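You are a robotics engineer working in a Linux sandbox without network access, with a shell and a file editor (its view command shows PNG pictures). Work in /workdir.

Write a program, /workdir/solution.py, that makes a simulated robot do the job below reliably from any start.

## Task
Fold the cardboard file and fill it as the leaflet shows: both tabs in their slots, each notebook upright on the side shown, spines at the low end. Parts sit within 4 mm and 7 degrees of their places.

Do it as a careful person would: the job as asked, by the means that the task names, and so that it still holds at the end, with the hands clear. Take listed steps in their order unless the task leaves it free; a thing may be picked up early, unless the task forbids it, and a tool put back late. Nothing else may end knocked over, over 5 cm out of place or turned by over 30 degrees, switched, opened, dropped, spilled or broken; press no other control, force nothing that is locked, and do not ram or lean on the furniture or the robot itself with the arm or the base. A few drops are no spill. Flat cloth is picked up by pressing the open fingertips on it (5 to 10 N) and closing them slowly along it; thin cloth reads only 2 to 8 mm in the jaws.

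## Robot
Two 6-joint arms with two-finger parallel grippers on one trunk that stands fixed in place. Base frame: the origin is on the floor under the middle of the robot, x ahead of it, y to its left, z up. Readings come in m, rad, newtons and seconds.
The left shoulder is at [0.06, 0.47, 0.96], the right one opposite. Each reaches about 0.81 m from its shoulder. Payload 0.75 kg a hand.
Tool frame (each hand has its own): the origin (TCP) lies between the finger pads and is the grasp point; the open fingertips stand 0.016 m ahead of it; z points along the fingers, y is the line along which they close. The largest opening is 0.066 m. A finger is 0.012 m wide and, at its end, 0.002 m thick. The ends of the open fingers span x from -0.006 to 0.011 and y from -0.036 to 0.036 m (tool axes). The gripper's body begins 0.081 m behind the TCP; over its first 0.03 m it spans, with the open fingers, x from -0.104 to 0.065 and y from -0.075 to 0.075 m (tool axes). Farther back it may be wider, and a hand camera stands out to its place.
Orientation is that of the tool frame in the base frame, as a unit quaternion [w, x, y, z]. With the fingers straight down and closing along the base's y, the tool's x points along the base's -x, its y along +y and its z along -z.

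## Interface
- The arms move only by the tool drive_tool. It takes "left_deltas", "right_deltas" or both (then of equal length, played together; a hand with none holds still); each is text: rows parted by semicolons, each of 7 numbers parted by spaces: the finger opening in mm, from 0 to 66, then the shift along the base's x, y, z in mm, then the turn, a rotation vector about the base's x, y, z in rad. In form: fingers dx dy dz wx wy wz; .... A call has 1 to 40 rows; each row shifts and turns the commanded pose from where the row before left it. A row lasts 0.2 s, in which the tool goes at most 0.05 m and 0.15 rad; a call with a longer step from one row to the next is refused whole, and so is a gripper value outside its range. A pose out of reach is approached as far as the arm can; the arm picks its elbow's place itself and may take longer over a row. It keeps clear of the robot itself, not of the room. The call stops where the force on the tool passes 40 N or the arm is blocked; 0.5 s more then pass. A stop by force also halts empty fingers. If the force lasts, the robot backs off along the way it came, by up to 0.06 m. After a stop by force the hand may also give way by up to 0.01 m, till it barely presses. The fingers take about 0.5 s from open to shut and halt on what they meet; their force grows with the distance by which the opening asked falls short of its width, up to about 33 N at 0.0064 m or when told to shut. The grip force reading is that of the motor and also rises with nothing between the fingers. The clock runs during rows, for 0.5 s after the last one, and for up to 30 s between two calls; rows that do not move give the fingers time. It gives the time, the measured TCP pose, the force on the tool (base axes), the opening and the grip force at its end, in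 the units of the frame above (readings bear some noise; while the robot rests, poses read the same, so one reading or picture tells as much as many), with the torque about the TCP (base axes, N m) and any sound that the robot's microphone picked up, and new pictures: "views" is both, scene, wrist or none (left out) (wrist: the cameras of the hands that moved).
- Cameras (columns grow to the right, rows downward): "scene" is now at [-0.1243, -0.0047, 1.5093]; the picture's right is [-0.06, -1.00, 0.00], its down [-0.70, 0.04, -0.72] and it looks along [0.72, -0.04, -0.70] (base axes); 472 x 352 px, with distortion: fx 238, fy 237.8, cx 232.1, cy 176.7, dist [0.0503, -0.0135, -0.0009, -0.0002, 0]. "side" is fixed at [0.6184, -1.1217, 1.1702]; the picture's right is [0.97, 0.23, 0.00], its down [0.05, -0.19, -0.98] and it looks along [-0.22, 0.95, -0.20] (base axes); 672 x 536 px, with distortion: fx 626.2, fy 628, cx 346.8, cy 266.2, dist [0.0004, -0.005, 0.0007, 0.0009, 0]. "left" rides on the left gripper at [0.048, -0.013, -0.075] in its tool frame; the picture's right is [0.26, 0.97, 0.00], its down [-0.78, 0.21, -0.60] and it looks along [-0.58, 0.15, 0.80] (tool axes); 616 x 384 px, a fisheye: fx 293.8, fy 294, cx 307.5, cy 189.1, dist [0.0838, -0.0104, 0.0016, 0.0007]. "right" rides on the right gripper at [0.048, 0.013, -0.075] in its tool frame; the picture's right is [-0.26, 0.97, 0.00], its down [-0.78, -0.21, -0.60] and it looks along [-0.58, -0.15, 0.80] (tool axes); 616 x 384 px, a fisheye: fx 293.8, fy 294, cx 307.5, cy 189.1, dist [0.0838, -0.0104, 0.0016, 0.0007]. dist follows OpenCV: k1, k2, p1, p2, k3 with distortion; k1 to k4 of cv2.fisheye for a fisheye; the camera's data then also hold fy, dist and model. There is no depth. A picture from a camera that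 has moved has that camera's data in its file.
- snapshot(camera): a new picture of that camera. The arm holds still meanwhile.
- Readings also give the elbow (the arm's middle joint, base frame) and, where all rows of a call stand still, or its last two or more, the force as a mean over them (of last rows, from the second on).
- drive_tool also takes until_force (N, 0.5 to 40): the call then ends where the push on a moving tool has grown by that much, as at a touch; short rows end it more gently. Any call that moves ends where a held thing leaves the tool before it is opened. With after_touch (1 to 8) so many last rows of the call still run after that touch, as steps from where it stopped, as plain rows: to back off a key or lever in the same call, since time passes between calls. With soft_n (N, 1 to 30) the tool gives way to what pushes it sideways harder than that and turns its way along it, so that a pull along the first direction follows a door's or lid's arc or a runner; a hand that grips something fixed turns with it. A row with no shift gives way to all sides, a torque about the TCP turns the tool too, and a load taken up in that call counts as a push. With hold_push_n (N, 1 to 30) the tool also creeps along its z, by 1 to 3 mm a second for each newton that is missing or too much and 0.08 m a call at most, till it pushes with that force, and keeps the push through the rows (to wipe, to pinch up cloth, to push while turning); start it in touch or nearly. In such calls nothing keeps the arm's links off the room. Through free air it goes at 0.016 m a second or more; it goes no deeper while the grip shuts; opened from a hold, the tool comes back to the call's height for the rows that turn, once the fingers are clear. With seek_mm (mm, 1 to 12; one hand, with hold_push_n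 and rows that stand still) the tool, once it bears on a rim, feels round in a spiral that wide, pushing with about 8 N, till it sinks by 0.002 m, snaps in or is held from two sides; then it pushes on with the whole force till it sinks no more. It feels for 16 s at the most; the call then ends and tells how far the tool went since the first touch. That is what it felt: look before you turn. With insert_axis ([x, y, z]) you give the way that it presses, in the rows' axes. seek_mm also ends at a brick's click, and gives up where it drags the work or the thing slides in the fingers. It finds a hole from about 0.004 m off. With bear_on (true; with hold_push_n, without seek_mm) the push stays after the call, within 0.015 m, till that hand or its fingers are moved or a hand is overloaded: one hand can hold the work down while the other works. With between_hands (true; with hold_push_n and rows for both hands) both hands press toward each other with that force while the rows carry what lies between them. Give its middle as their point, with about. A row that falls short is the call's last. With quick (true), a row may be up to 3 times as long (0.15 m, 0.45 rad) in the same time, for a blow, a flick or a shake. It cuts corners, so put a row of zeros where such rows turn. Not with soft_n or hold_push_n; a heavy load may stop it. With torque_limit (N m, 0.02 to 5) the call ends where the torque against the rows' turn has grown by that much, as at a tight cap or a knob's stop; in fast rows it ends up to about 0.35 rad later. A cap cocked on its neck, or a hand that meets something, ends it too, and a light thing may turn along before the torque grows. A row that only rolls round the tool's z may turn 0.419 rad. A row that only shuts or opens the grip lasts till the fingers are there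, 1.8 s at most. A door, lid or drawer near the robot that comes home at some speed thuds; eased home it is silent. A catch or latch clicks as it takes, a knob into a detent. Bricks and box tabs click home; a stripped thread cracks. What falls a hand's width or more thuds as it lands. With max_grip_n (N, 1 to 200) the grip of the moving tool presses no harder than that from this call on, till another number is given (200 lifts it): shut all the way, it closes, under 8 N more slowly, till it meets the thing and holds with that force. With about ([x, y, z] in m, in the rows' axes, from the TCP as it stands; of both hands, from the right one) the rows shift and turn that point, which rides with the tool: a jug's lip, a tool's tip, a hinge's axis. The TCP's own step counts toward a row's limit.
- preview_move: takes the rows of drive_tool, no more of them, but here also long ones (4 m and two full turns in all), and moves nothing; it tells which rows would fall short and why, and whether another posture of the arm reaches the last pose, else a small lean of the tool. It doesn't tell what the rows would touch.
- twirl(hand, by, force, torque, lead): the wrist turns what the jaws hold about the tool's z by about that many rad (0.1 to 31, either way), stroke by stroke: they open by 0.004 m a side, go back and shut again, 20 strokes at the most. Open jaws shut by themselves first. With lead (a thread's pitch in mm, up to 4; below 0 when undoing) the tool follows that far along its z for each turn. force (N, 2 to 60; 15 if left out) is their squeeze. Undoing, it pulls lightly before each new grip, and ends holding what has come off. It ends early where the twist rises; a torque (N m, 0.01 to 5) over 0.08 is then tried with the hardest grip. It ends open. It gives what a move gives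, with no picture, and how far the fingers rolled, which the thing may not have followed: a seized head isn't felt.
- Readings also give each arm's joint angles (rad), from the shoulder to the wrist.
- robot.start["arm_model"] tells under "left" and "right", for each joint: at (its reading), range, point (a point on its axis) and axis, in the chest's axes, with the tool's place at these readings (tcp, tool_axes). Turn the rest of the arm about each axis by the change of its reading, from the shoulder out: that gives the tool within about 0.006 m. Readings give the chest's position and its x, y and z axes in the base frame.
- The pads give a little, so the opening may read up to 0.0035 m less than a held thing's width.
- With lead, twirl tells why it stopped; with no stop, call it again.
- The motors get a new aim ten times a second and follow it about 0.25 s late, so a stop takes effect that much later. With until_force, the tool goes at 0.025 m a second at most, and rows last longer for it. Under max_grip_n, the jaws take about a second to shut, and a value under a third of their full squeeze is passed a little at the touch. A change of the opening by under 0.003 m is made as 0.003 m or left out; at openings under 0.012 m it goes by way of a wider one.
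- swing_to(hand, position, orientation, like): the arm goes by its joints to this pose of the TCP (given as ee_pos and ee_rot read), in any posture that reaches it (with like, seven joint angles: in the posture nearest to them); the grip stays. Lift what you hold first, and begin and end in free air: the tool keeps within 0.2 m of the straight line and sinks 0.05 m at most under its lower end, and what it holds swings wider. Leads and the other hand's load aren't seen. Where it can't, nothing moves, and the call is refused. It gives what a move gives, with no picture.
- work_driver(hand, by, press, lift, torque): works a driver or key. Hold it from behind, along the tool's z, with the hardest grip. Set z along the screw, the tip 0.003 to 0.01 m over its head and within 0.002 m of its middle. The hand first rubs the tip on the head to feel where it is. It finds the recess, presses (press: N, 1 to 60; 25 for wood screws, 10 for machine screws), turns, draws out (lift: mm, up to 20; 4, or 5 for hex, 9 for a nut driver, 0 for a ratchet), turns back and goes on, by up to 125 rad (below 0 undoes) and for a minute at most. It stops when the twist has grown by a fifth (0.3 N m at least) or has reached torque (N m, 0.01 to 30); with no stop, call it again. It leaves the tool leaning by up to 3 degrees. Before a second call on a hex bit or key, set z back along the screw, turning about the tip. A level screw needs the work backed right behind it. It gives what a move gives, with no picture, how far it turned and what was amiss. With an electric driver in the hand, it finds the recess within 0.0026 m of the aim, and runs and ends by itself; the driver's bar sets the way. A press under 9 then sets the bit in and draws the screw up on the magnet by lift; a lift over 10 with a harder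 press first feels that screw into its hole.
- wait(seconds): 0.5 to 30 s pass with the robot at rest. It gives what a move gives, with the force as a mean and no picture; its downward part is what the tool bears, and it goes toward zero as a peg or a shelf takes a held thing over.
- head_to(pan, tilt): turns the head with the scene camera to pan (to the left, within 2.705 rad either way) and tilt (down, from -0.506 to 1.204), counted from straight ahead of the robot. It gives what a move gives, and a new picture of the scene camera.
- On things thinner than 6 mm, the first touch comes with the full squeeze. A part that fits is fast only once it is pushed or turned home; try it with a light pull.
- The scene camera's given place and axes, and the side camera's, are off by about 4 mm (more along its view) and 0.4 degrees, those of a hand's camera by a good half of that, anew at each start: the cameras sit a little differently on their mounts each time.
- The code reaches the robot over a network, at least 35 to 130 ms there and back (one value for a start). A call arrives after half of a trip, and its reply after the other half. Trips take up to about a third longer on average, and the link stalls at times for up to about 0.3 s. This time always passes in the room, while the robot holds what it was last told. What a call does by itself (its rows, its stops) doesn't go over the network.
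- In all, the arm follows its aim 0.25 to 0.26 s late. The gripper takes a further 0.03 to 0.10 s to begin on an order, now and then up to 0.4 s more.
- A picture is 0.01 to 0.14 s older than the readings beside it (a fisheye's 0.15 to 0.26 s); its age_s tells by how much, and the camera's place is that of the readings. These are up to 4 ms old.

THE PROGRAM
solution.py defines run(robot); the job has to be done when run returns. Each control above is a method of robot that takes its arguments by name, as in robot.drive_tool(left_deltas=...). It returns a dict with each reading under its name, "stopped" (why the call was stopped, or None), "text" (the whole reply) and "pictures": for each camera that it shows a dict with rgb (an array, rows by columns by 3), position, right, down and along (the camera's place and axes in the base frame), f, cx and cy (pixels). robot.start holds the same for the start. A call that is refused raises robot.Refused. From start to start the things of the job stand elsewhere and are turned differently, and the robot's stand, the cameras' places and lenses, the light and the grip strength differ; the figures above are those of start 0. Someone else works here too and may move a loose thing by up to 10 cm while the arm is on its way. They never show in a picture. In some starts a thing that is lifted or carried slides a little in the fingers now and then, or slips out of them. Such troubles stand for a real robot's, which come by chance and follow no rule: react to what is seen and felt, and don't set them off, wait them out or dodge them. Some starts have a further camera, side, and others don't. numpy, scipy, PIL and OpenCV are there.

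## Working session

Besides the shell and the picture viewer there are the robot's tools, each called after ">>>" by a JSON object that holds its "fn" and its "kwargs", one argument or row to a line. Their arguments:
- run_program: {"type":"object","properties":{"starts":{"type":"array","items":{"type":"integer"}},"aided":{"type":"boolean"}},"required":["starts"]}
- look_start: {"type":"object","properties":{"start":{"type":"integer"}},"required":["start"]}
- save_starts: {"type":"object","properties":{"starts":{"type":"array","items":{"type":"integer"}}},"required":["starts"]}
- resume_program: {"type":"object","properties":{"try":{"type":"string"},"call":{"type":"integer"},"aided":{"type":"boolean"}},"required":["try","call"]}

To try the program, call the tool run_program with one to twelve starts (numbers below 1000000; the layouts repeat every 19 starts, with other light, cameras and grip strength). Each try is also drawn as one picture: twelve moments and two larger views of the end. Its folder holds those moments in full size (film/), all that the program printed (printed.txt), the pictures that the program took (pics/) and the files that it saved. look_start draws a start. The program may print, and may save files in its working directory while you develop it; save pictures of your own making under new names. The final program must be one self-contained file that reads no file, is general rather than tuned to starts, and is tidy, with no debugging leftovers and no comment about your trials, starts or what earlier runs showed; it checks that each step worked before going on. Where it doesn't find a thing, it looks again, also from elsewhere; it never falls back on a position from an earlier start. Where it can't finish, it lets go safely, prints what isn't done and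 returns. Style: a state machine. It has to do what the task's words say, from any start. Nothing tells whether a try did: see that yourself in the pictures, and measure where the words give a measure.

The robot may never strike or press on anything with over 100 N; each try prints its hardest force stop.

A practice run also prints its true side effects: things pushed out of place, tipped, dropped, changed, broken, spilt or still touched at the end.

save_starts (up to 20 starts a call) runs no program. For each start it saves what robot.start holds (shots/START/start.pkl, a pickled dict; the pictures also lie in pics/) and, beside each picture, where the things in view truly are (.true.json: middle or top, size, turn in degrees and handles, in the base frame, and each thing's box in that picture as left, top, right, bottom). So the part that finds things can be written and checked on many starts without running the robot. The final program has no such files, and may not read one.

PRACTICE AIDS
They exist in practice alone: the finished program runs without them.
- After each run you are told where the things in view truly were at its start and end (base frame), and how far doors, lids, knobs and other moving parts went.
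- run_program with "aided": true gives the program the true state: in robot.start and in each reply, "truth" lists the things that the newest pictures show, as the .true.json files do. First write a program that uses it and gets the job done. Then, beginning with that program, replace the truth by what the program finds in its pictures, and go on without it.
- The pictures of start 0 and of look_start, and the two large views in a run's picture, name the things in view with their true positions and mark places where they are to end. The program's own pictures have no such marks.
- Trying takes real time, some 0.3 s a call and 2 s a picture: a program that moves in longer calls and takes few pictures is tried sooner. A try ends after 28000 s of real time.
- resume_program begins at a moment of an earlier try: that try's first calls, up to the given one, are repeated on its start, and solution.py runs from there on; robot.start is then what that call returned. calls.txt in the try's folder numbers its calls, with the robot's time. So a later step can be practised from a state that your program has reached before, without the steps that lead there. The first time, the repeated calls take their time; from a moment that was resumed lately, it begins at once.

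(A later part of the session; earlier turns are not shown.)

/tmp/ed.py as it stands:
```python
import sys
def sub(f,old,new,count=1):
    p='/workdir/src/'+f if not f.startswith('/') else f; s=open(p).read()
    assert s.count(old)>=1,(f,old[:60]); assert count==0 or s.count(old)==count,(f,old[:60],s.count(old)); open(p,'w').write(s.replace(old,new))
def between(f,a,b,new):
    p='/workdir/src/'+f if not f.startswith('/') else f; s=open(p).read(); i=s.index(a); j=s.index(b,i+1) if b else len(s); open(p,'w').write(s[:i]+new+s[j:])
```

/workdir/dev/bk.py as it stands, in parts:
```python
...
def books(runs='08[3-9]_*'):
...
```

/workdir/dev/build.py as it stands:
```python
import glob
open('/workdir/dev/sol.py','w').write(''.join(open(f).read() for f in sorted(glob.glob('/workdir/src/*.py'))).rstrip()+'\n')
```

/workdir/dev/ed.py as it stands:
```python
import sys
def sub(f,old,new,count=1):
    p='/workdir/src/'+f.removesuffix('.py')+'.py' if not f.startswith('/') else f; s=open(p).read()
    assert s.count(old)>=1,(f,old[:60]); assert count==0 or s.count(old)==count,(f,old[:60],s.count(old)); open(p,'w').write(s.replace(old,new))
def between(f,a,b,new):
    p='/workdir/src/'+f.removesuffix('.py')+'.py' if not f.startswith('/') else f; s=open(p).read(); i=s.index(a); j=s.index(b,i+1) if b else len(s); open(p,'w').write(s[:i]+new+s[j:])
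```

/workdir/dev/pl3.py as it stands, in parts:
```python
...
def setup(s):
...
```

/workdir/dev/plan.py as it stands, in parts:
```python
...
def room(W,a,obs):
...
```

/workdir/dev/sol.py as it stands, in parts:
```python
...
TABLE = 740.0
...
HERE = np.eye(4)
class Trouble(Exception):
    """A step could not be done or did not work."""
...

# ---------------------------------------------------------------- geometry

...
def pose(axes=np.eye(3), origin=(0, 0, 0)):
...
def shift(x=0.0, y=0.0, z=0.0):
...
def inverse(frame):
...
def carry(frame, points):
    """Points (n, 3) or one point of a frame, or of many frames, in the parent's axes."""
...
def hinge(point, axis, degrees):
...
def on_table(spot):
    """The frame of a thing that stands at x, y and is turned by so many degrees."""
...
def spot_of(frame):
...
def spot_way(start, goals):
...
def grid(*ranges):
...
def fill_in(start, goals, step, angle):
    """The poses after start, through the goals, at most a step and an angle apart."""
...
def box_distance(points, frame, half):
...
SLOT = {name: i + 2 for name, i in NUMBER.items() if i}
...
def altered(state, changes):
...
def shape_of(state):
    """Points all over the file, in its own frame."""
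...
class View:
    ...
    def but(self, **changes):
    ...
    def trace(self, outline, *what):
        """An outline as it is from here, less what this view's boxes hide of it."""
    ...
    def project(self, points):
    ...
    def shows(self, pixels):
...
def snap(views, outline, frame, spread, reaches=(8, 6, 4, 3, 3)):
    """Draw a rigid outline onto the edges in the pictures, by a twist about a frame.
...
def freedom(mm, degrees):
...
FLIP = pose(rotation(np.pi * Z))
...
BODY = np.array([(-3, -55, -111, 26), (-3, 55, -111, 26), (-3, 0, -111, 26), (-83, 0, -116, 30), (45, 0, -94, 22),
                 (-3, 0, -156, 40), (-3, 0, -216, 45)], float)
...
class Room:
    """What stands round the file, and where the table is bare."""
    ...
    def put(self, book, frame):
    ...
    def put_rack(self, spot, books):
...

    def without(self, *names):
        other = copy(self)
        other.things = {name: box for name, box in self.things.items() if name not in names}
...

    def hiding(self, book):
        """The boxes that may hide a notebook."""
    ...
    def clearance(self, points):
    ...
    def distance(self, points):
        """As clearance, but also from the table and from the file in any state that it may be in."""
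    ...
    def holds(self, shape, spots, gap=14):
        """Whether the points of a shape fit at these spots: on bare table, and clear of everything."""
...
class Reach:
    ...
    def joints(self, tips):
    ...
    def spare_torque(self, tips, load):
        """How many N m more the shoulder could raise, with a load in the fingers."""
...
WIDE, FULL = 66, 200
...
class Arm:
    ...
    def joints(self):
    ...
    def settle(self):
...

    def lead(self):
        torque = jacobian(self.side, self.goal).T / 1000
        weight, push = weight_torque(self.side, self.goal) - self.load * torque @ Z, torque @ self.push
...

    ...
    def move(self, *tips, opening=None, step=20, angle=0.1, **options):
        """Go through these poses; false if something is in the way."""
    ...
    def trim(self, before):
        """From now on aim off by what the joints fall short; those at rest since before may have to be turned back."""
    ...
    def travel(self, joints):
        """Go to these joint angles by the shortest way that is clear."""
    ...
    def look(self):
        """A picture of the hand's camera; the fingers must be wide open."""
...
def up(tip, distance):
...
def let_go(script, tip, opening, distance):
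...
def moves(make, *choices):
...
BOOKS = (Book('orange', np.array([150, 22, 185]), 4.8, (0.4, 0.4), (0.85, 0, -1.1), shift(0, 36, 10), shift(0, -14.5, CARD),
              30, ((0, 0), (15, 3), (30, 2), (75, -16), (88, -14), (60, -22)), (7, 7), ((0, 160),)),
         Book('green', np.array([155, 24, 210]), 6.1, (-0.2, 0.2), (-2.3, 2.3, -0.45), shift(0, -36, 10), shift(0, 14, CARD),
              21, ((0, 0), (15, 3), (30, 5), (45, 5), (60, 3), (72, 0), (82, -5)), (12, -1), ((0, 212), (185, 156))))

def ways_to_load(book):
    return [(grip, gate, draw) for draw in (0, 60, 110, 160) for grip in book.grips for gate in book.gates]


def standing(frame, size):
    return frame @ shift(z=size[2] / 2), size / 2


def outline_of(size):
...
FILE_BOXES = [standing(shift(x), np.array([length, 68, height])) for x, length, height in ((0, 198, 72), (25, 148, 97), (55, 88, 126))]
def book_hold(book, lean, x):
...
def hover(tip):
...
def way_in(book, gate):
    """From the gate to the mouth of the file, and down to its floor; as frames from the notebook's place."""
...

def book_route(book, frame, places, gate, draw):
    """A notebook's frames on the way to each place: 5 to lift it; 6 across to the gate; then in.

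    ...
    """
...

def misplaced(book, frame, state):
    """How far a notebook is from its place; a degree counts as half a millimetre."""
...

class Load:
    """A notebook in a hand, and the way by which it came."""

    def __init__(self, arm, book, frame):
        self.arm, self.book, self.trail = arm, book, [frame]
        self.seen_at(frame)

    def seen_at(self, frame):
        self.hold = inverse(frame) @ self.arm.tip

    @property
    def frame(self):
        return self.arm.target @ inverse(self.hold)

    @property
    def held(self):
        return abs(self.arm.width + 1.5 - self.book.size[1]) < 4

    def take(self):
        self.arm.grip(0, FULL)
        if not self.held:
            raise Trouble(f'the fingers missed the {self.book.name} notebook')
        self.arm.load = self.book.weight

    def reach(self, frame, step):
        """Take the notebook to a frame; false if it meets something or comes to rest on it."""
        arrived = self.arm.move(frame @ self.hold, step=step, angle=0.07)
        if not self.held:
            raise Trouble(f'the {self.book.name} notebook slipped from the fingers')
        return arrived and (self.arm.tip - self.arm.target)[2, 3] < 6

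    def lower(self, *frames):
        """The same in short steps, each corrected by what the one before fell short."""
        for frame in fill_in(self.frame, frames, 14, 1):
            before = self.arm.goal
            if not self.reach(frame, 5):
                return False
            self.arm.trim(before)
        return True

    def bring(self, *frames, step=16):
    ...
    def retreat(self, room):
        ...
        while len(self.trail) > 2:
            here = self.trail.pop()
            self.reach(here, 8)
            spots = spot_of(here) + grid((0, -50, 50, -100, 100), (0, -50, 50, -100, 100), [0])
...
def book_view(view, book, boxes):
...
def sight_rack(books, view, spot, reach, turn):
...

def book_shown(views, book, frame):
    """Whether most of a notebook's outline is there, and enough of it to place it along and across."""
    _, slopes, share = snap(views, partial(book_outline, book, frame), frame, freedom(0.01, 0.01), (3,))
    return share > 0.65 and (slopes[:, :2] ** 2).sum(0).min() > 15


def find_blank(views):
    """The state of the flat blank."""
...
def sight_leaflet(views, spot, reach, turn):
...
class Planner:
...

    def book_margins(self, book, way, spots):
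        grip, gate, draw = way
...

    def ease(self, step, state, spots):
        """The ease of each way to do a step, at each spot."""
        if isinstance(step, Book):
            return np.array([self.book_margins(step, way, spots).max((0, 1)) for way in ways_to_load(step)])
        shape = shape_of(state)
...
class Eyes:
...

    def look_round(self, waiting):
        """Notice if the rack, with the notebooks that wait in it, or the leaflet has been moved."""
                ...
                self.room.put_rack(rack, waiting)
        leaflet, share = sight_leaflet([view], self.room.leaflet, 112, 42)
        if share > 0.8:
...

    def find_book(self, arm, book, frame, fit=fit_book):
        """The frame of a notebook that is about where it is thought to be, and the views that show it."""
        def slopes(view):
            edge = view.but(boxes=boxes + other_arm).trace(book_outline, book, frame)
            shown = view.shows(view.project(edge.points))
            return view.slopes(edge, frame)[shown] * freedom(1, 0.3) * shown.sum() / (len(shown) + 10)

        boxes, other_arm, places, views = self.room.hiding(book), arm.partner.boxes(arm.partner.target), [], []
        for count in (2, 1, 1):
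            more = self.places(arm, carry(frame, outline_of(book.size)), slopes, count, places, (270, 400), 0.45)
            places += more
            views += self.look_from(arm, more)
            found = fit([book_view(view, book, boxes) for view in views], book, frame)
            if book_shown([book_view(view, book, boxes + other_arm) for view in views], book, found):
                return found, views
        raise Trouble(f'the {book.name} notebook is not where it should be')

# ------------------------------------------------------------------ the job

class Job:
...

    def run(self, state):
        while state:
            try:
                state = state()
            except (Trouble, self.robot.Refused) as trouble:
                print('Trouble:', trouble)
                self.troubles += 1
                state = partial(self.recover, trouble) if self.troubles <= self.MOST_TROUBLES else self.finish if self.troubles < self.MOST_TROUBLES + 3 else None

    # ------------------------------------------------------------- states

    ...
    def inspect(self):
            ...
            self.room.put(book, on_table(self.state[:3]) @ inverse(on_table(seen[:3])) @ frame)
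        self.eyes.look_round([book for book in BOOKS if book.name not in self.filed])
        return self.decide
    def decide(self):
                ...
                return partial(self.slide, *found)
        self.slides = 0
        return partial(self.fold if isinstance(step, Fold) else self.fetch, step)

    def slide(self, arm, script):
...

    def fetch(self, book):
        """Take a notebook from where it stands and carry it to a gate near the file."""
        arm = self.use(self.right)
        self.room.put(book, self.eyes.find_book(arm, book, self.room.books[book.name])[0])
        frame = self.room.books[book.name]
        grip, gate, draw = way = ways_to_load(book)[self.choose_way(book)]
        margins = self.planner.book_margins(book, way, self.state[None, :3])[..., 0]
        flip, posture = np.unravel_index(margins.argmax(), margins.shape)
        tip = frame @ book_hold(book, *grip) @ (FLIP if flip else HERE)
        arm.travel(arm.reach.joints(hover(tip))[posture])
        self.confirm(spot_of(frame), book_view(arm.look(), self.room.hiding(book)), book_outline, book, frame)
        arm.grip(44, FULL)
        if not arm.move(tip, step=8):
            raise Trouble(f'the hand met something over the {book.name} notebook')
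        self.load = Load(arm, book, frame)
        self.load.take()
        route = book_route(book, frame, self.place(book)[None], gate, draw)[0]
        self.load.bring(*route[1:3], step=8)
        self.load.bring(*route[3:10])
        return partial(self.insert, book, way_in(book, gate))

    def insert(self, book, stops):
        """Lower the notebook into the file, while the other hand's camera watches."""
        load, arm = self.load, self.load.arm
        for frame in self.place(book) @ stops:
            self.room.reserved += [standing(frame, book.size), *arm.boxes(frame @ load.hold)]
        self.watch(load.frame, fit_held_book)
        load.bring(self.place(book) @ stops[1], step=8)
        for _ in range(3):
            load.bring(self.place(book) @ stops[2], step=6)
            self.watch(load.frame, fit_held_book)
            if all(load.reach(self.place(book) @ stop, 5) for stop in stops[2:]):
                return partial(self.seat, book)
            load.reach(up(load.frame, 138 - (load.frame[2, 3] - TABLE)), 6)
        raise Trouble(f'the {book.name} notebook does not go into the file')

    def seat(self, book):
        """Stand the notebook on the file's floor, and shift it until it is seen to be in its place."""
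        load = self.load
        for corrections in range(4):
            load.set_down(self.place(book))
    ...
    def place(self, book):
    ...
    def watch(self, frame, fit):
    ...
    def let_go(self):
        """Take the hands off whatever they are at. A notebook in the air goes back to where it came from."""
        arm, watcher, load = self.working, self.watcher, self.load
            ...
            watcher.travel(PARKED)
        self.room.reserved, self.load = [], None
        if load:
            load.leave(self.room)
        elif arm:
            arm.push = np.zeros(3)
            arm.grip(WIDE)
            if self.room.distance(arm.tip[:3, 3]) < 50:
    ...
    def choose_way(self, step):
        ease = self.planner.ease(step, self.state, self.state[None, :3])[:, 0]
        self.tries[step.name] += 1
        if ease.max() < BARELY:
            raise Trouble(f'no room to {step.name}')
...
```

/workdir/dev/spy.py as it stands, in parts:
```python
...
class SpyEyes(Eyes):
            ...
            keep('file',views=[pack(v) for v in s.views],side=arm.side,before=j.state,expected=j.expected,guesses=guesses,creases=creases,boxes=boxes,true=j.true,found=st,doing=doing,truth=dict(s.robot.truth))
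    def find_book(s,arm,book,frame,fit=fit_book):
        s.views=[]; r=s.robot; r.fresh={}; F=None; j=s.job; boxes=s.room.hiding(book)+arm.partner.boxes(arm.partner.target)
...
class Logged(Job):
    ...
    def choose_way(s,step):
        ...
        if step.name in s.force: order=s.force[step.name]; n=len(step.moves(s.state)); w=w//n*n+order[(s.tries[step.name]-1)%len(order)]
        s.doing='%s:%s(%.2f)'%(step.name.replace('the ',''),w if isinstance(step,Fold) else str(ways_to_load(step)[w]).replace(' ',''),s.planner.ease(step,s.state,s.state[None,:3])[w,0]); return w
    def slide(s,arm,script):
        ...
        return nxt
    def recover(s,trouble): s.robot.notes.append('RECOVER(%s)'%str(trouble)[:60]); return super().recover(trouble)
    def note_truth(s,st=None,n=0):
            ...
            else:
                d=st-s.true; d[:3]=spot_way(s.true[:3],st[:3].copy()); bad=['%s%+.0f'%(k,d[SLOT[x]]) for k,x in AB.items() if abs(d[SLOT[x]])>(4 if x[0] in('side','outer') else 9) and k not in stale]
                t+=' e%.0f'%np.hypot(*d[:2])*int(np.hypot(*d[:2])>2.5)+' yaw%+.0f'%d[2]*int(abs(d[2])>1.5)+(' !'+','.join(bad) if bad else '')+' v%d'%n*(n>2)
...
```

```bash
cd /workdir; cat > dev/edit.py <<'EOF'
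from ed import *
sub('55_arm','''    def lead(self):
''','''    def relax(self):
        """Aim so that the hand neither pushes nor moves."""
        aim, self.load = self.aim, 0
        self.settle()
        self.aim = aim
        self.move(self.target)

    def lead(self):
''')
between('65_books','class Load:',None,'''class Load:
    """A notebook in a hand, and the way by which it came."""

    def __init__(self, arm, book, frame):
        self.arm, self.book, self.trail = arm, book, [frame]
        self.seen_at(frame)

    def seen_at(self, frame):
        self.hold = inverse(frame) @ self.arm.tip

    @property
    def frame(self):
        return self.arm.tip @ inverse(self.hold)

    @property
    def held(self):
        return abs(self.arm.width + 1.5 - self.book.size[1]) < 4

    @property
    def lag(self):
        """How far the hand has stayed above where it was sent."""
        return (self.arm.tip - self.arm.target)[2, 3]

    def can_follow(self, frames, room):
        path = np.array(fill_in(self.frame, frames, 40, 0.2)) @ self.hold
        return self.arm.reach.margins(path[None], room, 0.05)[0].max() > 0.04

    def take(self):
        self.arm.grip(0, FULL)
        if not self.held:
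            raise Trouble(f'the fingers missed the {self.book.name} notebook')
        self.arm.load = self.book.weight

    def reach(self, frame, step):
        """Take the notebook to a frame; false if it meets something or comes to rest on it."""
        arrived = self.arm.move(frame @ self.hold, step=step, angle=0.07)
        if not self.held:
            raise Trouble(f'the {self.book.name} notebook slipped from the fingers')
        return arrived and self.lag < 7

    def lower(self, *frames):
        """The same in short steps, each corrected by what the one before fell short."""
        for frame in fill_in(self.frame, frames, 14, 1):
            before = self.arm.goal
            if not self.reach(frame, 5):
                return False
            self.arm.trim(before)
        return True

    def bring(self, *frames, step=16):
        for frame in frames:
            self.trail.append(frame)
            if not self.reach(frame, step):
                raise Trouble(f'the {self.book.name} notebook met something')

    def set_down(self, frame):
        """Go down until the notebook stands, hand its weight over, and open the fingers a little."""
        for depth in (0, 3, 6, 9):
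            if not self.reach(up(frame, -depth), 3) or self.lag > 3:
                break
        if self.lag - depth > 9:
            raise Trouble(f'the {self.book.name} notebook does not go down')
        self.arm.relax()
        self.arm.grip(self.book.size[1] + 10)

    def retreat(self, room):
        """Go back with the notebook to where there is bare table to stand it on, or else to where it came from."""
        outline, others = outline_of(self.book.size), room.without(self.book.name)
        while len(self.trail) > 2:
            self.trail.pop()
            here = self.trail[-1]
            self.reach(here, 8)
            spots = spot_of(here) + grid((0, -50, 50, -100, 100), (0, -50, 50, -100, 100), [0])
            for low in on_table(spots[others.holds(outline, spots, 30)]):
                path = np.array(fill_in(here, [here, up(low, here[2, 3] - TABLE), up(low, 4)], 40, 1))
                if others.distance(carry(path, outline) + 25 * Z).min() > 15 and self.can_follow(path, others):
                    self.bring(*path, step=8)
                    return low
        return self.trail[0]

    def leave(self, room):
        """Take the hand away, having put down what it still holds."""
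        if self.held:
            frame = self.retreat(room)
            room.put(self.book, frame)
            self.set_down(frame)
        self.arm.load = 0
        self.arm.grip(self.book.size[1] + 12)
        self.arm.move(up(self.arm.target, self.book.depth + 30), step=6)
        self.arm.grip(WIDE)

''')
sub('50_room','''    def without(self, *names):
''','''    def in_rack(self, book):
        return self.books[book.name][2, 3] > TABLE + 7

    def without(self, *names):
''')
between('75_eyes','    def look_round(','        leaflet, share = sight_leaflet([view]','''    def look_round(self):
        """Notice if the rack, with the notebooks that wait in it, or the leaflet has been moved."""
        view, waiting = self.scene(), [book for book in BOOKS if self.room.in_rack(book)]
        if waiting:
            rack, merit, before = sight_rack(waiting, view, self.room.rack, 112, 48)
            if merit > max(1, 1.5 * before):
                self.room.put_rack(rack, waiting)
''')
between('75_eyes','    def find_book(',None,'''    def find_book(self, arm, book, frame, fit=fit_book):
        """The frame of a notebook that is about where it is thought to be, and the views that show it."""
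        def slopes(view):
            edge = view.but(boxes=boxes).trace(book_outline, book, frame)
            shown = view.shows(view.project(edge.points))
            return view.slopes(edge, frame)[shown] * freedom(1, 0.3) * shown.sum() / (len(shown) + 10)

        boxes, places, views = self.room.hiding(book) + arm.partner.boxes(arm.partner.target), [], []
        for count in (2, 1, 1):
            more = self.places(arm, carry(frame, outline_of(book.size)), slopes, count, places, (270, 400), 0.45)
            places += more
            views += self.look_from(arm, more)
            in_colour = [book_view(view, book, boxes) for view in views]
            found = fit(in_colour, book, frame)
            share, weight = book_shown(in_colour, book, found)
            if share > 0.65 and weight > (15 if len(views) < 4 else 5):
                return found, views
        raise Trouble(f'the {book.name} notebook is not where it should be')
''')
between('68_survey','def book_shown','def find_blank','''def book_shown(views, book, frame):
    """The share of a notebook's outline that is there, and how firmly that places it along and across."""
    _, slopes, share = snap(views, partial(book_outline, book, frame), frame, freedom(0.01, 0.01), (3,))
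    return share, (slopes[:, :2] ** 2).sum(0).min()


''')
between('80_job','    def run(self, state):','    # ---------------------------------------------------------','''    def run(self, state):
        while state and self.troubles < self.MOST_TROUBLES + 4:
            try:
                state = state()
            except (Trouble, self.robot.Refused) as trouble:
                print('Trouble:', trouble)
                self.troubles += 1
                state = partial(self.recover, trouble) if self.troubles <= self.MOST_TROUBLES else self.finish

''')
sub('80_job',"self.eyes.look_round([book for book in BOOKS if book.name not in self.filed])","self.eyes.look_round()")
between('80_job','    def fetch(self, book):','    def recover(','''    def fetch(self, book):
        """Take a notebook from where it stands and carry it to a gate near the file."""
        arm = self.use(self.right)
        frame = self.eyes.find_book(arm, book, self.room.books[book.name])[0]
        self.room.put(book, frame)
        grip, gate, draw = way = ways_to_load(book)[self.choose_way(book)]
        margins = self.planner.book_margins(book, way, self.state[None, :3])[..., 0]
        flip, posture = np.unravel_index(margins.argmax(), margins.shape)
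        tip = frame @ book_hold(book, *grip) @ (FLIP if flip else HERE)
        arm.travel(arm.reach.joints(hover(tip))[posture])
        self.confirm(spot_of(frame), book_view(arm.look(), book, self.room.hiding(book)), book_outline, book, frame)
        arm.grip(44, FULL)
        if not arm.move(tip, step=8):
            raise Trouble(f'the hand met something over the {book.name} notebook')
        self.load = Load(arm, book, frame)
        self.load.take()
        route = book_route(book, frame, self.place(book)[None], gate, draw)[0]
        self.load.bring(*route[1:4], step=6)
        self.filed.pop(book.name, None)
        self.load.bring(*route[4:11])
        return partial(self.insert, book, way_in(book, gate))

    def insert(self, book, stops):
        """Lower the notebook into the file, while the other hand's camera watches."""
        load, arm = self.load, self.load.arm
        for frame in self.place(book) @ stops:
            self.room.reserved += [standing(frame, book.size), *arm.boxes(frame @ load.hold)]
        self.watch(load.frame, fit_held_book)
        if not load.can_follow(self.place(book) @ stops, Room()):
            raise Trouble(f'the {book.name} notebook has turned too far in the fingers')
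        load.bring(*self.place(book) @ stops[:3], step=8)
        load.trail.append(load.trail[-1])
        self.room.put(book, self.place(book))
        for _ in range(3):
            self.watch(load.frame, fit_held_book)
            if load.lower(*self.place(book) @ stops[2:], up(self.place(book), 4)):
                return partial(self.seat, book)
            load.reach(up(load.frame, stops[2][2, 3] + TABLE - load.frame[2, 3]), 6)
        raise Trouble(f'the {book.name} notebook does not go into the file')

    def seat(self, book):
        """Stand the notebook on the file's floor, and shift it until it is seen to be in its place."""
        load = self.load
        for corrections in range(5):
            load.set_down(self.place(book))
            self.watch(self.place(book), fit_book)
            if corrections == 4 or misplaced(book, load.frame, self.state) < 1.8 + 0.2 * corrections:
                break
            load.take()
            load.reach(up(load.frame, 14), 3)
            load.lower(*[up(self.place(book), height) for height in (14, 9, 4)])
        self.let_go()
        return self.inspect

''')
sub('80_job','''        self.room.reserved, self.load = [], None
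        if load:
            load.leave(self.room)
''','''        self.room.reserved, self.load = [], None
        if load:
            load.leave(self.room)
            if misplaced(load.book, self.room.books[load.book.name], self.state) < 25:
                self.filed[load.book.name] = load.book
''')
sub('80_job',"A notebook in the air goes back to where it came from.","A notebook in the air is first stood somewhere.")
sub('/workdir/dev/spy.py',"for k,x in AB.items() if abs(d[SLOT[x]])","for k,x in AB.items() if abs(d[SLOT[x]])")
EOF
python3 dev/edit.py && python3 dev/build.py; cat dev/pl3.py; cat dev/tf.py | head -30
```

```text
from ds import *
from multiprocessing import Pool
class A:
    def __init__(s,h,room): s.side=h; s.reach=Reach(h); s.room=room
R={int(r[2][0].split('_')[1])%19:r[2] for r in pickle.load(open('/workdir/dev/S.pkl','rb'))}
def setup(s):
    k,st,room=R[s]; room.reserved=[]; room.file_states=[]; room.things['wall']=(room.things['leaflet'][0]@inverse(LEAFLET)@shift(y=250),np.array([500,50,900]))
    P=Planner(room,A('left',room),A('right',room)); P.left.partner,P.right.partner=P.right,P.left; return st,room,P
def one(s):
    st,room,P=setup(s); txt='%d %s:'%(s,st[:3].round().astype(int)); t=time.time(); steps=FOLDS+list(BOOKS)
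    for i,f in enumerate(steps):
        for hop in range(3):
            if P.best_ease(f,st,st[None,:3])[0]>EASY-0.03 or f is BOOKS[1]: break
            r=P.relocation([x for x in steps[i:i+4] if x is not BOOKS[1]],st)
            if r is None: break
            st=st.copy(); st[:3]=spot_of(on_table(st[:3])@r[1].carried[-1]); txt+=' %d>%s%s'%(i,r[0].side[0],st[:3].round().astype(int))
        e=P.ease(f,st,st[None,:3])[:,0]; k=(np.minimum(e,.3)-.005*np.arange(len(e))).argmax()
        if e[k]<0.17 or isinstance(f,Book): txt+=' %d:%s(%.2f)'%(i,ways_to_load(f)[k] if isinstance(f,Book) else k,e[k])
        if isinstance(f,Fold): st=altered(st,f.result)
        else: room.put(f,on_table(st[:3])@f.place)
    return ' '.join(txt.split()).replace(', ',',').replace('[ ','[')+' %.0fs'%(time.time()-t)
if __name__=='__main__':
    for r in Pool(2).imap(one,list(map(int,sys.argv[1:])) or range(19)): print(r,flush=True)
from ds import *
from multiprocessing import Pool
def canon(st):
    st=st.copy()
    for e in (LOW,TALL): st[SLOT['top',e]]+=st[SLOT['inner',e]]; st[SLOT['inner',e]]=0
    return st
def diff(a,b): d=canon(a)-canon(b); d[2]=(d[2]+180)%360-180; return d
def one(x):
    t,d=x; views=[unpack(p,d['side']).balance(d['expected'][:2]) for p in d['views']]; t0=time.time(); ex=d['expected']
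    for f in FOLDS:
        if d['doing'].startswith(f.name.replace('the ','')) and t>'078': ex=altered(ex,f.result)
    be=np.r_[ex[:3],d['before'][3:]]
    guesses=[ex] if abs(ex-be).max()<1 else [ex,be]
    st,doubt,q=fit_file(views,guesses,24,9); wide=0
    if q<QW: st,doubt,q=fit_file(views,guesses,160,60); wide=1
    sh,fo=support(views,d['true']).sum(1)
    return t,d['doing'],st,d['true'],doubt,q,wide,time.time()-t0,fo/max(sh,1)
QW=0.75
TOL=np.array([4,4,1.5,4,12,12,4,12,12,4,6,9,6,10,9])
if __name__=='__main__':
    F=list(dataset('file',sys.argv[1]))[::int(sys.argv[2])]
    R=Pool(2).map(one,F,1); pickle.dump(R,open('/tmp/R.pkl','wb')); D=np.array([diff(r[2],r[3]) for r in R]); bad=(abs(D)>TOL).any(1)
    print(len(R),'bad',bad.sum(),'wide',sum(r[6] for r in R),'time %.1f'%np.mean([r[7] for r in R])); print([''.join(str(k)[:3] for k in n) for n in SLOT])
    print('med',np.median(D,0)); print('p90',np.percentile(abs(D),90,axis=0)); print('q',np.percentile([r[5] for r in R],[0,2,10,50,90])*100)
    for r,d,b in list(zip(R,D,bad)):
        if b and int(sys.argv[3] if len(sys.argv)>3 else 1): print(r[0],r[1][:22],'q %.2f/%.2f w%d'%(r[5],r[8],r[6]),' '.join('%s:%.0f/%.0f(%.1f)'%((['x','y','a']+[k for n in SLOT for k in AB if AB[k]==n])[i],canon(r[2])[i],canon(r[3])[i],r[4][i]) for i in np.flatnonzero(abs(d)>TOL)[:5]))
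```

```bash
cd /workdir; cat > dev/edit.py <<'EOF'
from ed import *
sub('65_books','''            self.trail.append(frame)
            if not self.reach(frame, step):
                raise Trouble(f'the {self.book.name} notebook met something')
''','''            if not self.reach(frame, step):
                raise Trouble(f'the {self.book.name} notebook met something')
            self.trail.append(frame)
''')
sub('65_books','''            self.trail.pop()
            here = self.trail[-1]
''','''            here = self.trail.pop()
''')
sub('80_job','''        load.trail.append(load.trail[-1])
''','')
sub('80_job','''        self.tries[step.name] += 1
        if ease.max()''','''        if ease.max()''')
sub('80_job','''        self.slides = 0
        return partial''','''        self.slides = 0
        self.tries[step.name] += 1
        return partial''')
EOF
python3 dev/edit.py && python3 dev/build.py; timeout 570 python3 dev/pl3.py 0 1 8 9 13 14 16 2 4
```

```text
0 [371 168 -71]: 1>l[420 140 -70] 9>l[400 200 -30] 13>l[380 40 -110] 19>l[340 60 -90] 20:((0,0),(0,160),110)(-0.10) 21:((15,3),(0,212),110)(-0.47) 179s
1 [345 136 -70]: 1>l[400 80 -70] 4>l[440 80 -70] 6>l[360 100 -70] 9>l[320 300 -100] 11>l[360 140 -60] 13>l[360 40 -110] 20>l[380 -100 -20] 20:((75,-16),(0,160),60)(0.31) 21:((82,-5),(0,212),60)(0.28) 169s
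8 [309 165 -50]: 0>l[400 200 -80] 3>l[420 100 -70] 6>l[320 240 -90] 10>l[420 240 -40] 13>l[380 100 -100] 20>l[300 -20 140] 20:((75,-16),(0,160),60)(0.31) 21:((72,0),(0,212),110)(0.32) 179s
9 [356 265 -73]: 1>l[440 140 -80] 6>l[340 260 -90] 12>l[360 340 -100] 14>l[300 140 -90] 20>l[380 0 20] 20:((75,-16),(0,160),60)(0.31) 21:((82,-5),(0,212),60)(0.35) 183s
```

```bash
cd /workdir; cat > dev/pl4.py <<'EOF'
from pl3 import *
def two(s):
    st,room,P=setup(s); t=time.time()
    for f in FOLDS: st=altered(st,f.result)
    spots=SPOTS[room.holds(shape_of(st),SPOTS)]; txt='%d rack %s n %d'%(s,room.rack.round(),len(spots)); spots=spots[::7]
    for b in BOOKS:
        e=P.ease(b,st,spots); k,j=np.unravel_index(e.argmax(),e.shape); txt+=' | %s best %.2f %s at %s, >0.2: %d'%(b.name,e.max(),ways_to_load(b)[k],spots[j],(e.max(0)>.2).sum())
    return txt+' %.0fs'%(time.time()-t)
if __name__=='__main__':
    for r in Pool(2).imap(two,list(map(int,sys.argv[1:])) or range(19)): print(r,flush=True)
EOF
timeout 570 python3 dev/pl4.py 0 13 14 16 2 4
```

```text
multiprocessing.pool.RemoteTraceback: 
"""
Traceback (most recent call last):
  File "/workdir/dev/pl4.py", line 5, in two
    spots=SPOTS[room.holds(shape_of(st),SPOTS)]; txt='%d rack %s n %d'%(s,room.rack.round(),len(spots)); spots=spots[::7]
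                                                                          ^^^^^^^^^
AttributeError: 'Room' object has no attribute 'rack'
"""

The above exception was the direct cause of the following exception:

Traceback (most recent call last):
  File "/workdir/dev/pl4.py", line 10, in <module>
    for r in Pool(2).imap(two,list(map(int,sys.argv[1:])) or range(19)): print(r,flush=True)
             ~~~~~~~~~~~~^^^^^^^^^^^^^^^^^^^^^^^^^^^^^^^^^^^^^^^^^^^^^^
AttributeError: 'Room' object has no attribute 'rack'
```

```bash
cd /workdir; sed -i "s/room.rack.round()/spot_of(room.things['rack'][0]).round()/" dev/pl4.py; timeout 570 python3 dev/pl4.py 0 13 14 16 2 4
```

```text
0 rack [ 676. -198.   75.] n 9892 | orange best 0.33 ((88, -14), (0, 160), 160) at [260 120 100], >0.2: 158 | green best -0.00 ((0, 0), (185, 156), 0) at [ 280  360 -120], >0.2: 0 38s
13 rack [ 728. -158.   24.] n 12165 | orange best 0.32 ((88, -14), (0, 160), 110) at [300 120  80], >0.2: 125 | green best 0.33 ((82, -5), (0, 212), 160) at [320  60 100], >0.2: 56 42s
14 rack [ 646. -146.   39.] n 9675 | orange best 0.32 ((88, -14), (0, 160), 60) at [280 120  80], >0.2: 140 | green best 0.53 ((82, -5), (0, 212), 110) at [380 -20 100], >0.2: 81 41s
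16 rack [628. -68.  62.] n 8450 | orange best 0.33 ((88, -14), (0, 160), 60) at [280  40 120], >0.2: 121 | green best 0.42 ((82, -5), (0, 212), 160) at [300  60 100], >0.2: 71 35s
2 rack [ 488. -142.   20.] n 11658 | orange best 0.41 ((15, 3), (0, 160), 60) at [ 260 -140   90], >0.2: 164 | green best 0.78 ((15, 3), (185, 156), 110) at [260 -80  70], >0.2: 114 46s
4 rack [ 366. -136.  -25.] n 10219 | orange best 0.41 ((15, 3), (0, 160), 0) at [280  20  70], >0.2: 45 | green best 0.64 ((60, 3), (0, 212), 0) at [300   0  30], >0.2: 29 42s
```

```bash
cd /workdir; cat > dev/x.py <<'EOF'
from pl3 import *
st,room,P=setup(0); b=BOOKS[1]; r=room.without('green','orange'); R_=P.right.reach
print({k:(v[0][:3,3].round(),v[1].round(),spot_of(v[0])[2].round()) for k,v in room.things.items()})
np.set_printoptions(precision=2)
for grip in b.grips:
  for draw in (60,110,160,200):
    rt=book_route(b,room.books['green'],on_table(np.array([[320,60,100.]]))@b.place,b.gates[0],draw)[:,:5]; h=book_hold(b,*grip)
    tips=np.concatenate([rt[:,:1]@hover(h),rt@h],1)
    print(grip,draw,R_.spare_torque(tips[:,1:],b.weight)[0],R_.margins(tips,r,0.05).max(),R_.margins(tips[:,:3],r,0.05).max())
EOF
python3 dev/x.py
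```

```text
{'platform': (array([-100.,    0.,  700.]), array([275, 620, 130]), np.float64(0.0)), 'orange': (array([ 641., -189.,  842.]), array([75., 11., 92.]), np.float64(75.0)), 'green': (array([ 711., -207.,  855.]), array([ 78.,  12., 105.]), np.float64(75.0)), 'rack': (array([ 676., -198.,  775.]), array([82., 62., 35.]), np.float64(75.0)), 'leaflet': (array([617., 336., 872.]), array([210,   8, 150]), np.float64(-45.0)), ('clutter', 0): (array([488., 673., 740.]), array([124., 170.,  60.]), np.float64(45.0)), ('clutter', 1): (array([968., 132., 740.]), array([95., 99., 60.]), np.float64(45.0)), 'wall': (array([745., 463., 740.]), array([500,  50, 900]), np.float64(-45.0))}
(0, 0) 60 [-3.25 -3.24 -2.59 -2.51 -2.43] -0.05 -0.05
(0, 0) 110 [-3.25 -3.24 -2.1  -2.02 -1.93] -0.05 -0.05
(0, 0) 160 [-3.25 -3.24 -1.67 -1.58 -1.49] -0.05 -0.05
(0, 0) 200 [-3.25 -3.24 -1.36 -1.27 -1.18] -0.05 -0.05
(15, 3) 60 [-2.94 -2.93 -2.31 -2.23 -2.14] -0.05 -0.05
(15, 3) 110 [-2.94 -2.93 -1.85 -1.76 -1.67] -0.05 -0.05
(15, 3) 160 [-2.94 -2.93 -1.45 -1.36 -1.26] -0.05 -0.05
(15, 3) 200 [-2.94 -2.93 -1.18 -1.08 -0.98] -0.05 -0.05
(30, 5) 60 [-2.65 -2.65 -2.06 -1.98 -1.89] -0.05 -0.05
(30, 5) 110 [-2.65 -2.65 -1.63 -1.54 -1.45] -0.05 -0.05
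(30, 5) 160 [-2.65 -2.65 -1.26 -1.17 -1.07] -0.05 -0.05
(30, 5) 200 [-2.65 -2.65 -0.89 -0.93 -0.83] -0.05 -0.05
(45, 5) 60 [-2.4  -2.4  -1.84 -1.76 -1.68] -0.05 -0.05
(45, 5) 110 [-2.4  -2.4  -1.35 -1.36 -1.27] -0.05 -0.05
(45, 5) 160 [-2.4  -2.4  -0.9  -1.02 -0.93] -0.05 -0.05
(45, 5) 200 [-2.4  -2.4  -0.63 -0.72 -0.71] -0.05 -0.05
(60, 3) 60 [-2.2  -2.19 -1.55 -1.6  -1.52] -0.05 -0.05
(60, 3) 110 [-2.2  -2.19 -1.08 -1.09 -1.14] -0.05 -0.05
(60, 3) 160 [-2.2  -2.19 -0.72 -0.69 -0.83] -0.05 -0.05
(60, 3) 200 [-2.2  -2.19 -0.5  -0.47 -0.64] -0.05 -0.05
(72, 0) 60 [-2.04 -2.05 -1.4  -1.37 -1.44] -0.05 0.12804485984577121
(72, 0) 110 [-2.04 -2.05 -0.98 -0.92 -0.98] 0.12804485984577121 0.12804485984577121
(72, 0) 160 [-2.04 -2.05 -0.66 -0.58 -0.6 ] 0.12804485984577121 0.12804485984577121
(72, 0) 200 [-2.04 -2.05 -0.47 -0.39 -0.4 ] 0.12804485984577121 0.12804485984577121
(82, -5) 60 [-1.93 -1.92 -1.34 -1.27 -1.27] 0.14595912395640856 0.14595912395640856
(82, -5) 110 [-1.93 -1.92 -0.95 -0.86 -0.83] 0.14595912395640856 0.14595912395640856
(82, -5) 160 [-1.93 -1.92 -0.65 -0.55 -0.5 ] 0.14595912395640856 0.14595912395640856
(82, -5) 200 [-1.93 -1.92 -0.48 -0.38 -0.33] 0.14595912395640856 0.14595912395640856
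```

>>> {"fn": "look_start", "kwargs": {
  "start": 0
}}

```text
time_s: 0.0
left_ee_pos: [0.3312, 0.1256, 1.0479]
left_ee_rot: [-0.002, 0.001, 1.0, 0.004]
left_ft_force: [0.4, -0.1, -1.0]
left_moment: [-0.02, -0.03, 0.03]
left_opening: 0.066
left_grasp_force: 0.0
left_joint angles: [0.904, 0.283, 0.0, 1.234, -0.002, 1.634, 0.902]
left_elbow: [0.1471, 0.3589, 1.2323]
right_ee_pos: [0.3196, -0.7235, 1.0163]
right_ee_rot: [-0.012, 0.001, 1.0, 0.012]
right_ft_force: [0.7, 0.5, 0.2]
right_moment: [0.0, -0.01, -0.01]
right_opening: 0.066
right_grasp_force: 0.0
right_joint angles: [-0.773, 0.044, 0.0, 1.663, 0.0, 1.47, -0.773]
right_elbow: [0.112, -0.521, 1.257]
chest position: [0.0002, -0.0, 0.96]
chest axes: [[1.0, 0.0, 0.0], [0.0, 1.0, 0.0], [0.0, 0.0, 1.0]]
head pan, tilt: [-0.058, 0.771]
pictures: runs/087_start0/pics/000_scene.png, runs/087_start0/pics/000_right.png, runs/087_start0/pics/000_left.png, runs/087_start0/pics/000_side.png
```

View /workdir/runs/087_start0/pics/000_scene.png

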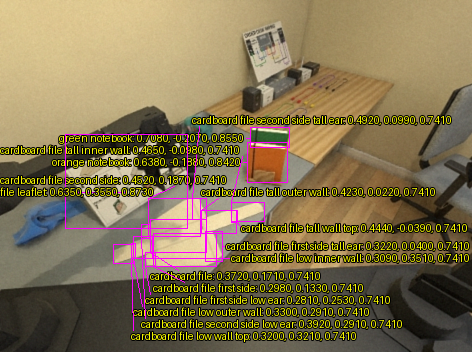

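```bash
cd /workdir; grep -n "HAND\b\|LOWEST\|KINK\|UPPER_ARM" src/20_kin.py | head -8; cat > dev/x.py <<'EOF'
from pl3 import *
st,room,P=setup(0); b=BOOKS[1]; r=room.without('green','orange'); R_=P.right.reach; F=room.books['green']
np.set_printoptions(precision=2)
for grip in b.grips[-2:]+((88,-8),):
  for draw in (150,170):
   for turn in (0,20,35,50):
    h=book_hold(b,*grip); w=carry(h@inverse(TIP),(0,0,-HAND)); E=F@shift(-draw)@hinge(w,Z,turn)
    tips=np.array([up(E,z)@h for z in (8,76,140)]); m=R_.margins(tips[None],r,0.05)[...,0]; fl,po=np.unravel_index(m.argmax(),m.shape)
    print(grip,draw,turn,R_.spare_torque(tips,b.weight),m.max().round(2),R_.joints(tips[0]@(FLIP if fl else HERE))[po],spot_of(E).round(),w.round())
print(''.join('\n'+''.join('#' if room.bare[i,j] else '.' for j in range(75,10,-1)) for i in range(70,20,-3)))
EOF
python3 dev/x.py
```

```text
6:LOWEST = np.array([-3.05, -1.815, 0.035, -3.05, -1.83, -3.05])
8:UPPER_ARM, KINK, FOREARM, HAND = np.hypot(300, 60), np.arctan2(60, 300), 300.0, 199.7
22:    return pose(r[5], wrist + HAND * r[5][:, 2]), axes * SENSE[side][:, None], points
47:    cosine = (reach ** 2 + height ** 2 - UPPER_ARM ** 2 - FOREARM ** 2) / (2 * UPPER_ARM * FOREARM)
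49:    lean = np.arctan2(reach, height) - np.arctan2(FOREARM * np.sin(elbow), UPPER_ARM + FOREARM * np.cos(elbow))
50:    return lean - KINK, elbow + KINK
56:    wrist = tools[..., :3, 3] - HAND * axes[..., 2] - SHOULDER[side]
(72, 0) 150 0 [-0.71 -0.64 -0.66] 0.34 [-0.14  0.92  0.92  1.29  1.38  1.35] [ 672. -352.   75.] [-204.    0.  263.]
(72, 0) 150 20 [-0.12 -0.05 -0.07] 0.33 [-0.14  0.92  0.91  1.2   1.7   1.25] [ 601. -346.   95.] [-204.    0.  263.]
(72, 0) 150 35 [0.3  0.37 0.35] 0.22 [-0.14  0.93  0.91  1.11  1.93  1.14] [ 549. -358.  110.] [-204.    0.  263.]
(72, 0) 150 50 [0.67 0.74 0.72] -0.03 [-0.14  0.93  0.9   0.98  2.15  1.  ] [ 502. -382.  125.] [-204.    0.  263.]
(72, 0) 170 0 [-0.6  -0.53 -0.54] 0.37 [-0.18  0.91  0.94  1.29  1.41  1.33] [ 667. -372.   75.] [-204.    0.  263.]
(72, 0) 170 20 [-0.01  0.07  0.05] 0.36 [-0.18  0.91  0.93  1.19  1.73  1.22] [ 596. -365.   95.] [-204.    0.  263.]
(72, 0) 170 35 [0.4  0.48 0.47] 0.19 [-0.18  0.92  0.92  1.09  1.96  1.12] [ 544. -377.  110.] [-204.    0.  263.]
(72, 0) 170 50 [0.76 0.84 0.82] -0.06 [-0.18  0.92  0.92  0.95  2.18  0.97] [ 497. -401.  125.] [-204.    0.  263.]
(82, -5) 150 0 [-0.7  -0.6  -0.56] 0.36 [-0.17  0.96  0.95  1.47  1.43 -1.89] [ 672. -352.   75.] [-218.    0.  226.]
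(82, -5) 150 20 [-0.08  0.02  0.06] 0.36 [-0.17  0.96  0.95  1.35  1.76 -1.95] [ 596. -346.   95.] [-218.    0.  226.]
(82, -5) 150 35 [0.36 0.45 0.5 ] 0.22 [-0.17  0.97  0.95  1.24  2.    1.11] [ 541. -358.  110.] [-218.    0.  226.]
(82, -5) 150 50 [0.73 0.83 0.87] -0.04 [-0.17  0.97  0.94  1.09  2.22  1.  ] [ 490. -384.  125.] [-218.    0.  226.]
(82, -5) 170 0 [-0.6  -0.5  -0.45] 0.37 [-0.2   0.95  0.96  1.46  1.47 -1.9 ] [ 667. -372.   75.] [-218.    0.  226.]
(82, -5) 170 20 [0.02 0.12 0.17] 0.37 [-0.2   0.95  0.96  1.34  1.79 -1.96] [ 591. -365.   95.] [-218.    0.  226.]
(82, -5) 170 35 [0.45 0.55 0.59] 0.19 [-0.2   0.96  0.96  1.22  2.02  1.1 ] [ 536. -377.  110.] [-218.    0.  226.]
(82, -5) 170 50 [0.81 0.91 0.96] -0.07 [-0.2   0.96  0.96  1.06  2.25  0.98] [ 485. -404.  125.] [-218.    0.  226.]
(88, -8) 150 0 [-0.71 -0.6  -0.54] 0.33 [-0.18  0.99  0.96  1.57  1.48 -1.95] [ 672. -352.   75.] [-223.    0.  204.]
(88, -8) 150 20 [-0.08  0.02  0.09] 0.33 [-0.18  0.99  0.96  1.44  1.8  -1.97] [ 595. -345.   95.] [-223.    0.  204.]
(88, -8) 150 35 [0.35 0.46 0.53] 0.21 [-0.18  1.01  0.96  1.32  2.04  1.11] [ 538. -358.  110.] [-223.    0.  204.]
(88, -8) 150 50 [0.73 0.84 0.9 ] -0.05 [-0.18  1.01  0.96  1.17  2.27  1.02] [ 486. -385.  125.] [-223.    0.  204.]
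(88, -8) 170 0 [-0.62 -0.51 -0.44] 0.33 [-0.21  0.99  0.97  1.56  1.51 -1.96] [ 667. -372.   75.] [-223.    0.  204.]
(88, -8) 170 20 [0.01 0.12 0.19] 0.33 [-0.21  0.99  0.97  1.42  1.83 -1.98] [ 589. -365.   95.] [-223.    0.  204.]
(88, -8) 170 35 [0.44 0.55 0.62] 0.18 [-0.21  1.    0.97  1.3   2.07  1.09] [ 533. -377.  110.] [-223.    0.  204.]
(88, -8) 170 50 [0.81 0.92 0.98] -0.08 [-0.21  1.    0.97  1.14  2.29  0.99] [ 481. -404.  125.] [-223.    0.  204.]

########################################################.........
###########################################################......
##############################################################...
##############################################################...
###########################################################......
########################################################.........
#####################################################............
##################################################...............
################################################.................
#############################################....................
##########################################.......................
#######################################..........................
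####################################.............................
#################################................................
##############################...................................
###########################......................................
########################.........................................
```

```bash
cd /workdir; cat > dev/edit.py <<'EOF'
from ed import *
between('65_books','def ways_to_load(book):','def standing(','')
between('65_books','def book_route(','def misplaced(','''def way_out(draw, turn):
    """Up from where a notebook stands, as 6 frames from there.

    Far out the shoulder cannot raise it: so it may first be drawn back along the rack, and swung in about the wrist.
    """
    swung = shift(-draw) @ hinge((-210, 0, 0), Z, turn)
    return [HERE, shift(z=8), shift(-draw, 0, 8), *[up(swung, height) for height in (8, 76, 140)]]


WAYS_OUT = np.array([way_out(*way) for way in ((0, 0), (60, 0), (110, 0), (160, 0), (170, 35))])


def book_route(book, frame, places, gate, way):
    """A notebook's frames on the way to each place: 6 to lift it; 6 across to the gate; then in."""
    out = frame @ WAYS_OUT[way]
    start, height = spot_of(out[-1]), out[-1, 2, 3] - TABLE
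    down = places[:, None] @ way_in(book, gate)
    t = np.linspace(1 / 6, 5 / 6, 5)[:, None]
    across = on_table(start + spot_way(start, spot_of(down[:, 0]))[:, None] * t)
    across = across @ pose(origin=Z * (height + np.minimum(2 * t, 1) * (gate[1] - height)))
    return np.concatenate([np.broadcast_to(out, (len(places), 6, 4, 4)), across, down, places[:, None]], 1)


''')
between('70_plan','    def book_margins(','    def ease(','''    def carry_margins(self, book, grip, routes):
        """How easily the right arm takes a notebook along some routes: by flip, wrist posture and route."""
        hold, room = book_hold(book, *grip), self.room.without(*[other.name for other in (*before(book), book)])
        own = box_distance(carry(hold @ np.array([HERE, FLIP]), BODY[:, :3]), *standing(HERE, book.size)) - BODY[:, 3]
        tips = np.concatenate([routes[:, :1] @ hover(hold), routes @ hold], 1)
        strong = 0.5 * self.right.reach.spare_torque(tips[:, 4:], book.weight).min(1)
        margins = np.minimum(self.right.reach.margins(tips, room, straightest=0.05), strong)
        return np.minimum(margins, 0.35 + 0.03 * own.min(1)[:, None, None])

    def ways_to_load(self, book):
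        """Each grip with each gate, and with the shortest way out that suits it."""
        outs = self.room.books[book.name] @ WAYS_OUT
        gaps = self.room.without('rack', *self.room.books).clearance(carry(outs[:, 2:4], outline_of(book.size))).min((1, 2))
        worth = np.array([self.carry_margins(book, grip, outs).max((0, 1)) for grip in book.grips])
        worth = np.minimum(worth, 0.3) - 0.02 * np.arange(len(outs)) - (gaps < min(12, gaps[0]))
        return [(grip, gate, way) for grip, way in zip(book.grips, worth.argmax(1)) for gate in book.gates]

    def book_margins(self, book, way, spots):
        grip, gate, out = way
        files, frame = on_table(spots), self.room.books[book.name]
        if self.carry_margins(book, grip, frame @ WAYS_OUT[out, None]).max() < 0:
            return np.zeros((2, 2, len(spots)))
        routes = book_route(book, frame, files @ book.place, gate, out)
        outlines = carry(routes[:, :12], outline_of(book.size))
        clear = self.room.without(*[other.name for other in (*before(book), book)]).clearance(outlines[:, 5:]).min((1, 2)) > 12
        for box in FILE_BOXES + [standing(other.place, other.size) for other in before(book)]:
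            gaps = box_distance(carry(inverse(files)[:, None], outlines), *box).min(-1)
            clear &= (gaps[:, 2:].min(1) > np.minimum(12, gaps[:, 0] - 2)) & ((gaps[:, 0] > 0) | (out == 0))
        hand_balls = carry(inverse(files)[:, None] @ routes[:, :6] @ book_hold(book, *grip), BODY[:, :3])
        clear &= (box_distance(hand_balls, *FILE_BOXES[-1]) - BODY[:, 3]).min((1, 2)) > 0
        return self.carry_margins(book, grip, routes) * clear

''')
sub('70_plan','''        hand_balls = carry(inverse(files)[:, None] @ routes[:, :6] @ book_hold(book, *grip), BODY[:, :3])
        clear &= (box_distance(hand_balls, *FILE_BOXES[-1]) - BODY[:, 3]).min((1, 2)) > 0
''','')
sub('70_plan','for way in ways_to_load(step)])','for way in self.ways_to_load(step)])')
sub('65_books','''def standing(frame, size):''','''def before(book):
    return BOOKS[:[other.name for other in BOOKS].index(book.name)]


def standing(frame, size):''')
sub('65_books','''            before = self.arm.goal
''','''            start = self.arm.goal
''')
sub('65_books','self.arm.trim(before)','self.arm.trim(start)')
sub('80_job','grip, gate, draw = way = ways_to_load(book)[self.choose_way(book)]','grip, gate, out = way = self.planner.ways_to_load(book)[self.choose_way(book)]')
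sub('80_job','self.place(book)[None], gate, draw)[0]','self.place(book)[None], gate, out)[0]')
sub('80_job','route[1:4]','route[1:5]')
sub('80_job','route[4:11]','route[5:12]')
sub('/workdir/dev/spy.py','str(ways_to_load(step)[w])',"'%s,%s,%d'%s.planner.ways_to_load(step)[w]")
sub('/workdir/dev/spy.py',"s.planner.ways_to_load(step)[w].replace(' ','')","s.planner.ways_to_load(step)[w]")
sub('/workdir/dev/pl3.py','ways_to_load(f)[k]','P.ways_to_load(f)[k]')
sub('/workdir/dev/pl4.py','ways_to_load(b)[k]','P.ways_to_load(b)[k]')
EOF
python3 dev/edit.py && python3 dev/build.py; grep -n "before" src/*.py | grep -v "#" | cut -c1-150;  timeout 570 python3 dev/pl4.py 0 13 1 9 2 4 | sed 's/np.int64//g'
```

```text
src/55_arm.py:129:    def trim(self, before):
src/55_arm.py:130:        """From now on aim off by what the joints fall short; those at rest since before may have to be turned back."""
src/55_arm.py:133:        self.way = np.where(abs(self.goal - before) < 0.003, np.clip(way, -1, 1), self.way)
src/55_arm.py:142:        tip, before = self.target, self.way
src/55_arm.py:144:        after = np.where(abs(GIVE * torque) > 0.001, np.sign(torque), before)
src/55_arm.py:147:            self.push, self.way = -t * newtons * Z, before + t * (after - before)
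src/60_moves.py:133:    before = shift(*-(18 + deep * (along @ inward)) * inward) @ under(rest, wide)
src/60_moves.py:135:    script = Script(state, name).go(up(before, 60), opening=wide).go(before).go(under(rest, wide), step=8)
src/65_books.py:16:def before(book):
src/65_books.py:117:        """The same in short steps, each corrected by what the one before fell short."""
src/70_plan.py:32:        hold, room = book_hold(book, *grip), self.room.without(*[other.name for other in (*before(book), book)])
src/70_plan.py:54:        clear = self.room.without(*[other.name for other in (*before(book), book)]).clearance(outlines[:, 5:]).min((1, 2)) > 12
src/70_plan.py:55:        for box in FILE_BOXES + [standing(other.place, other.size) for other in before(book)]:
src/75_eyes.py:34:            rack, merit, before = sight_rack(waiting, view, self.room.rack, 112, 48)
src/75_eyes.py:35:            if merit > max(1, 1.5 * before):
0 rack [ 676. -198.   75.] n 9892 | orange best 0.33 ((88, -14), (0, 160), (1)) at [260 120 100], >0.2: 211 | green best 0.15 ((82, -5), (0, 212), (4)) at [260 120 100], >0.2: 0 7s
13 rack [ 728. -158.   24.] n 12165 | orange best 0.32 ((88, -14), (0, 160), (1)) at [280 160  80], >0.2: 166 | green best 0.33 ((82, -5), (0, 212), (3)) at [320  60 100], >0.2: 86 7s
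1 rack [ 680. -154.   14.] n 8591 | orange best 0.33 ((88, -14), (0, 160), (1)) at [320  80  50], >0.2: 236 | green best 0.39 ((82, -5), (0, 212), (1)) at [340   0  30], >0.2: 167 8s
9 rack [ 628. -104.   23.] n 10044 | orange best 0.33 ((88, -14), (0, 160), (0)) at [320 120  50], >0.2: 154 | green best 0.35 ((82, -5), (0, 212), (1)) at [360  80  40], >0.2: 80 10s
2 rack [ 488. -142.   20.] n 11658 | orange best 0.41 ((15, 3), (0, 160), (0)) at [ 260 -140   90], >0.2: 192 | green best 0.74 ((30, 5), (0, 212), (0)) at [ 260 -100  100], >0.2: 131 13s
4 rack [ 366. -136.  -25.] n 10219 | orange best 0.41 ((15, 3), (0, 160), (0)) at [260  40  80], >0.2: 64 | green best 0.73 ((30, 5), (185, 156), (0)) at [260  40  80], >0.2: 46 12s
```

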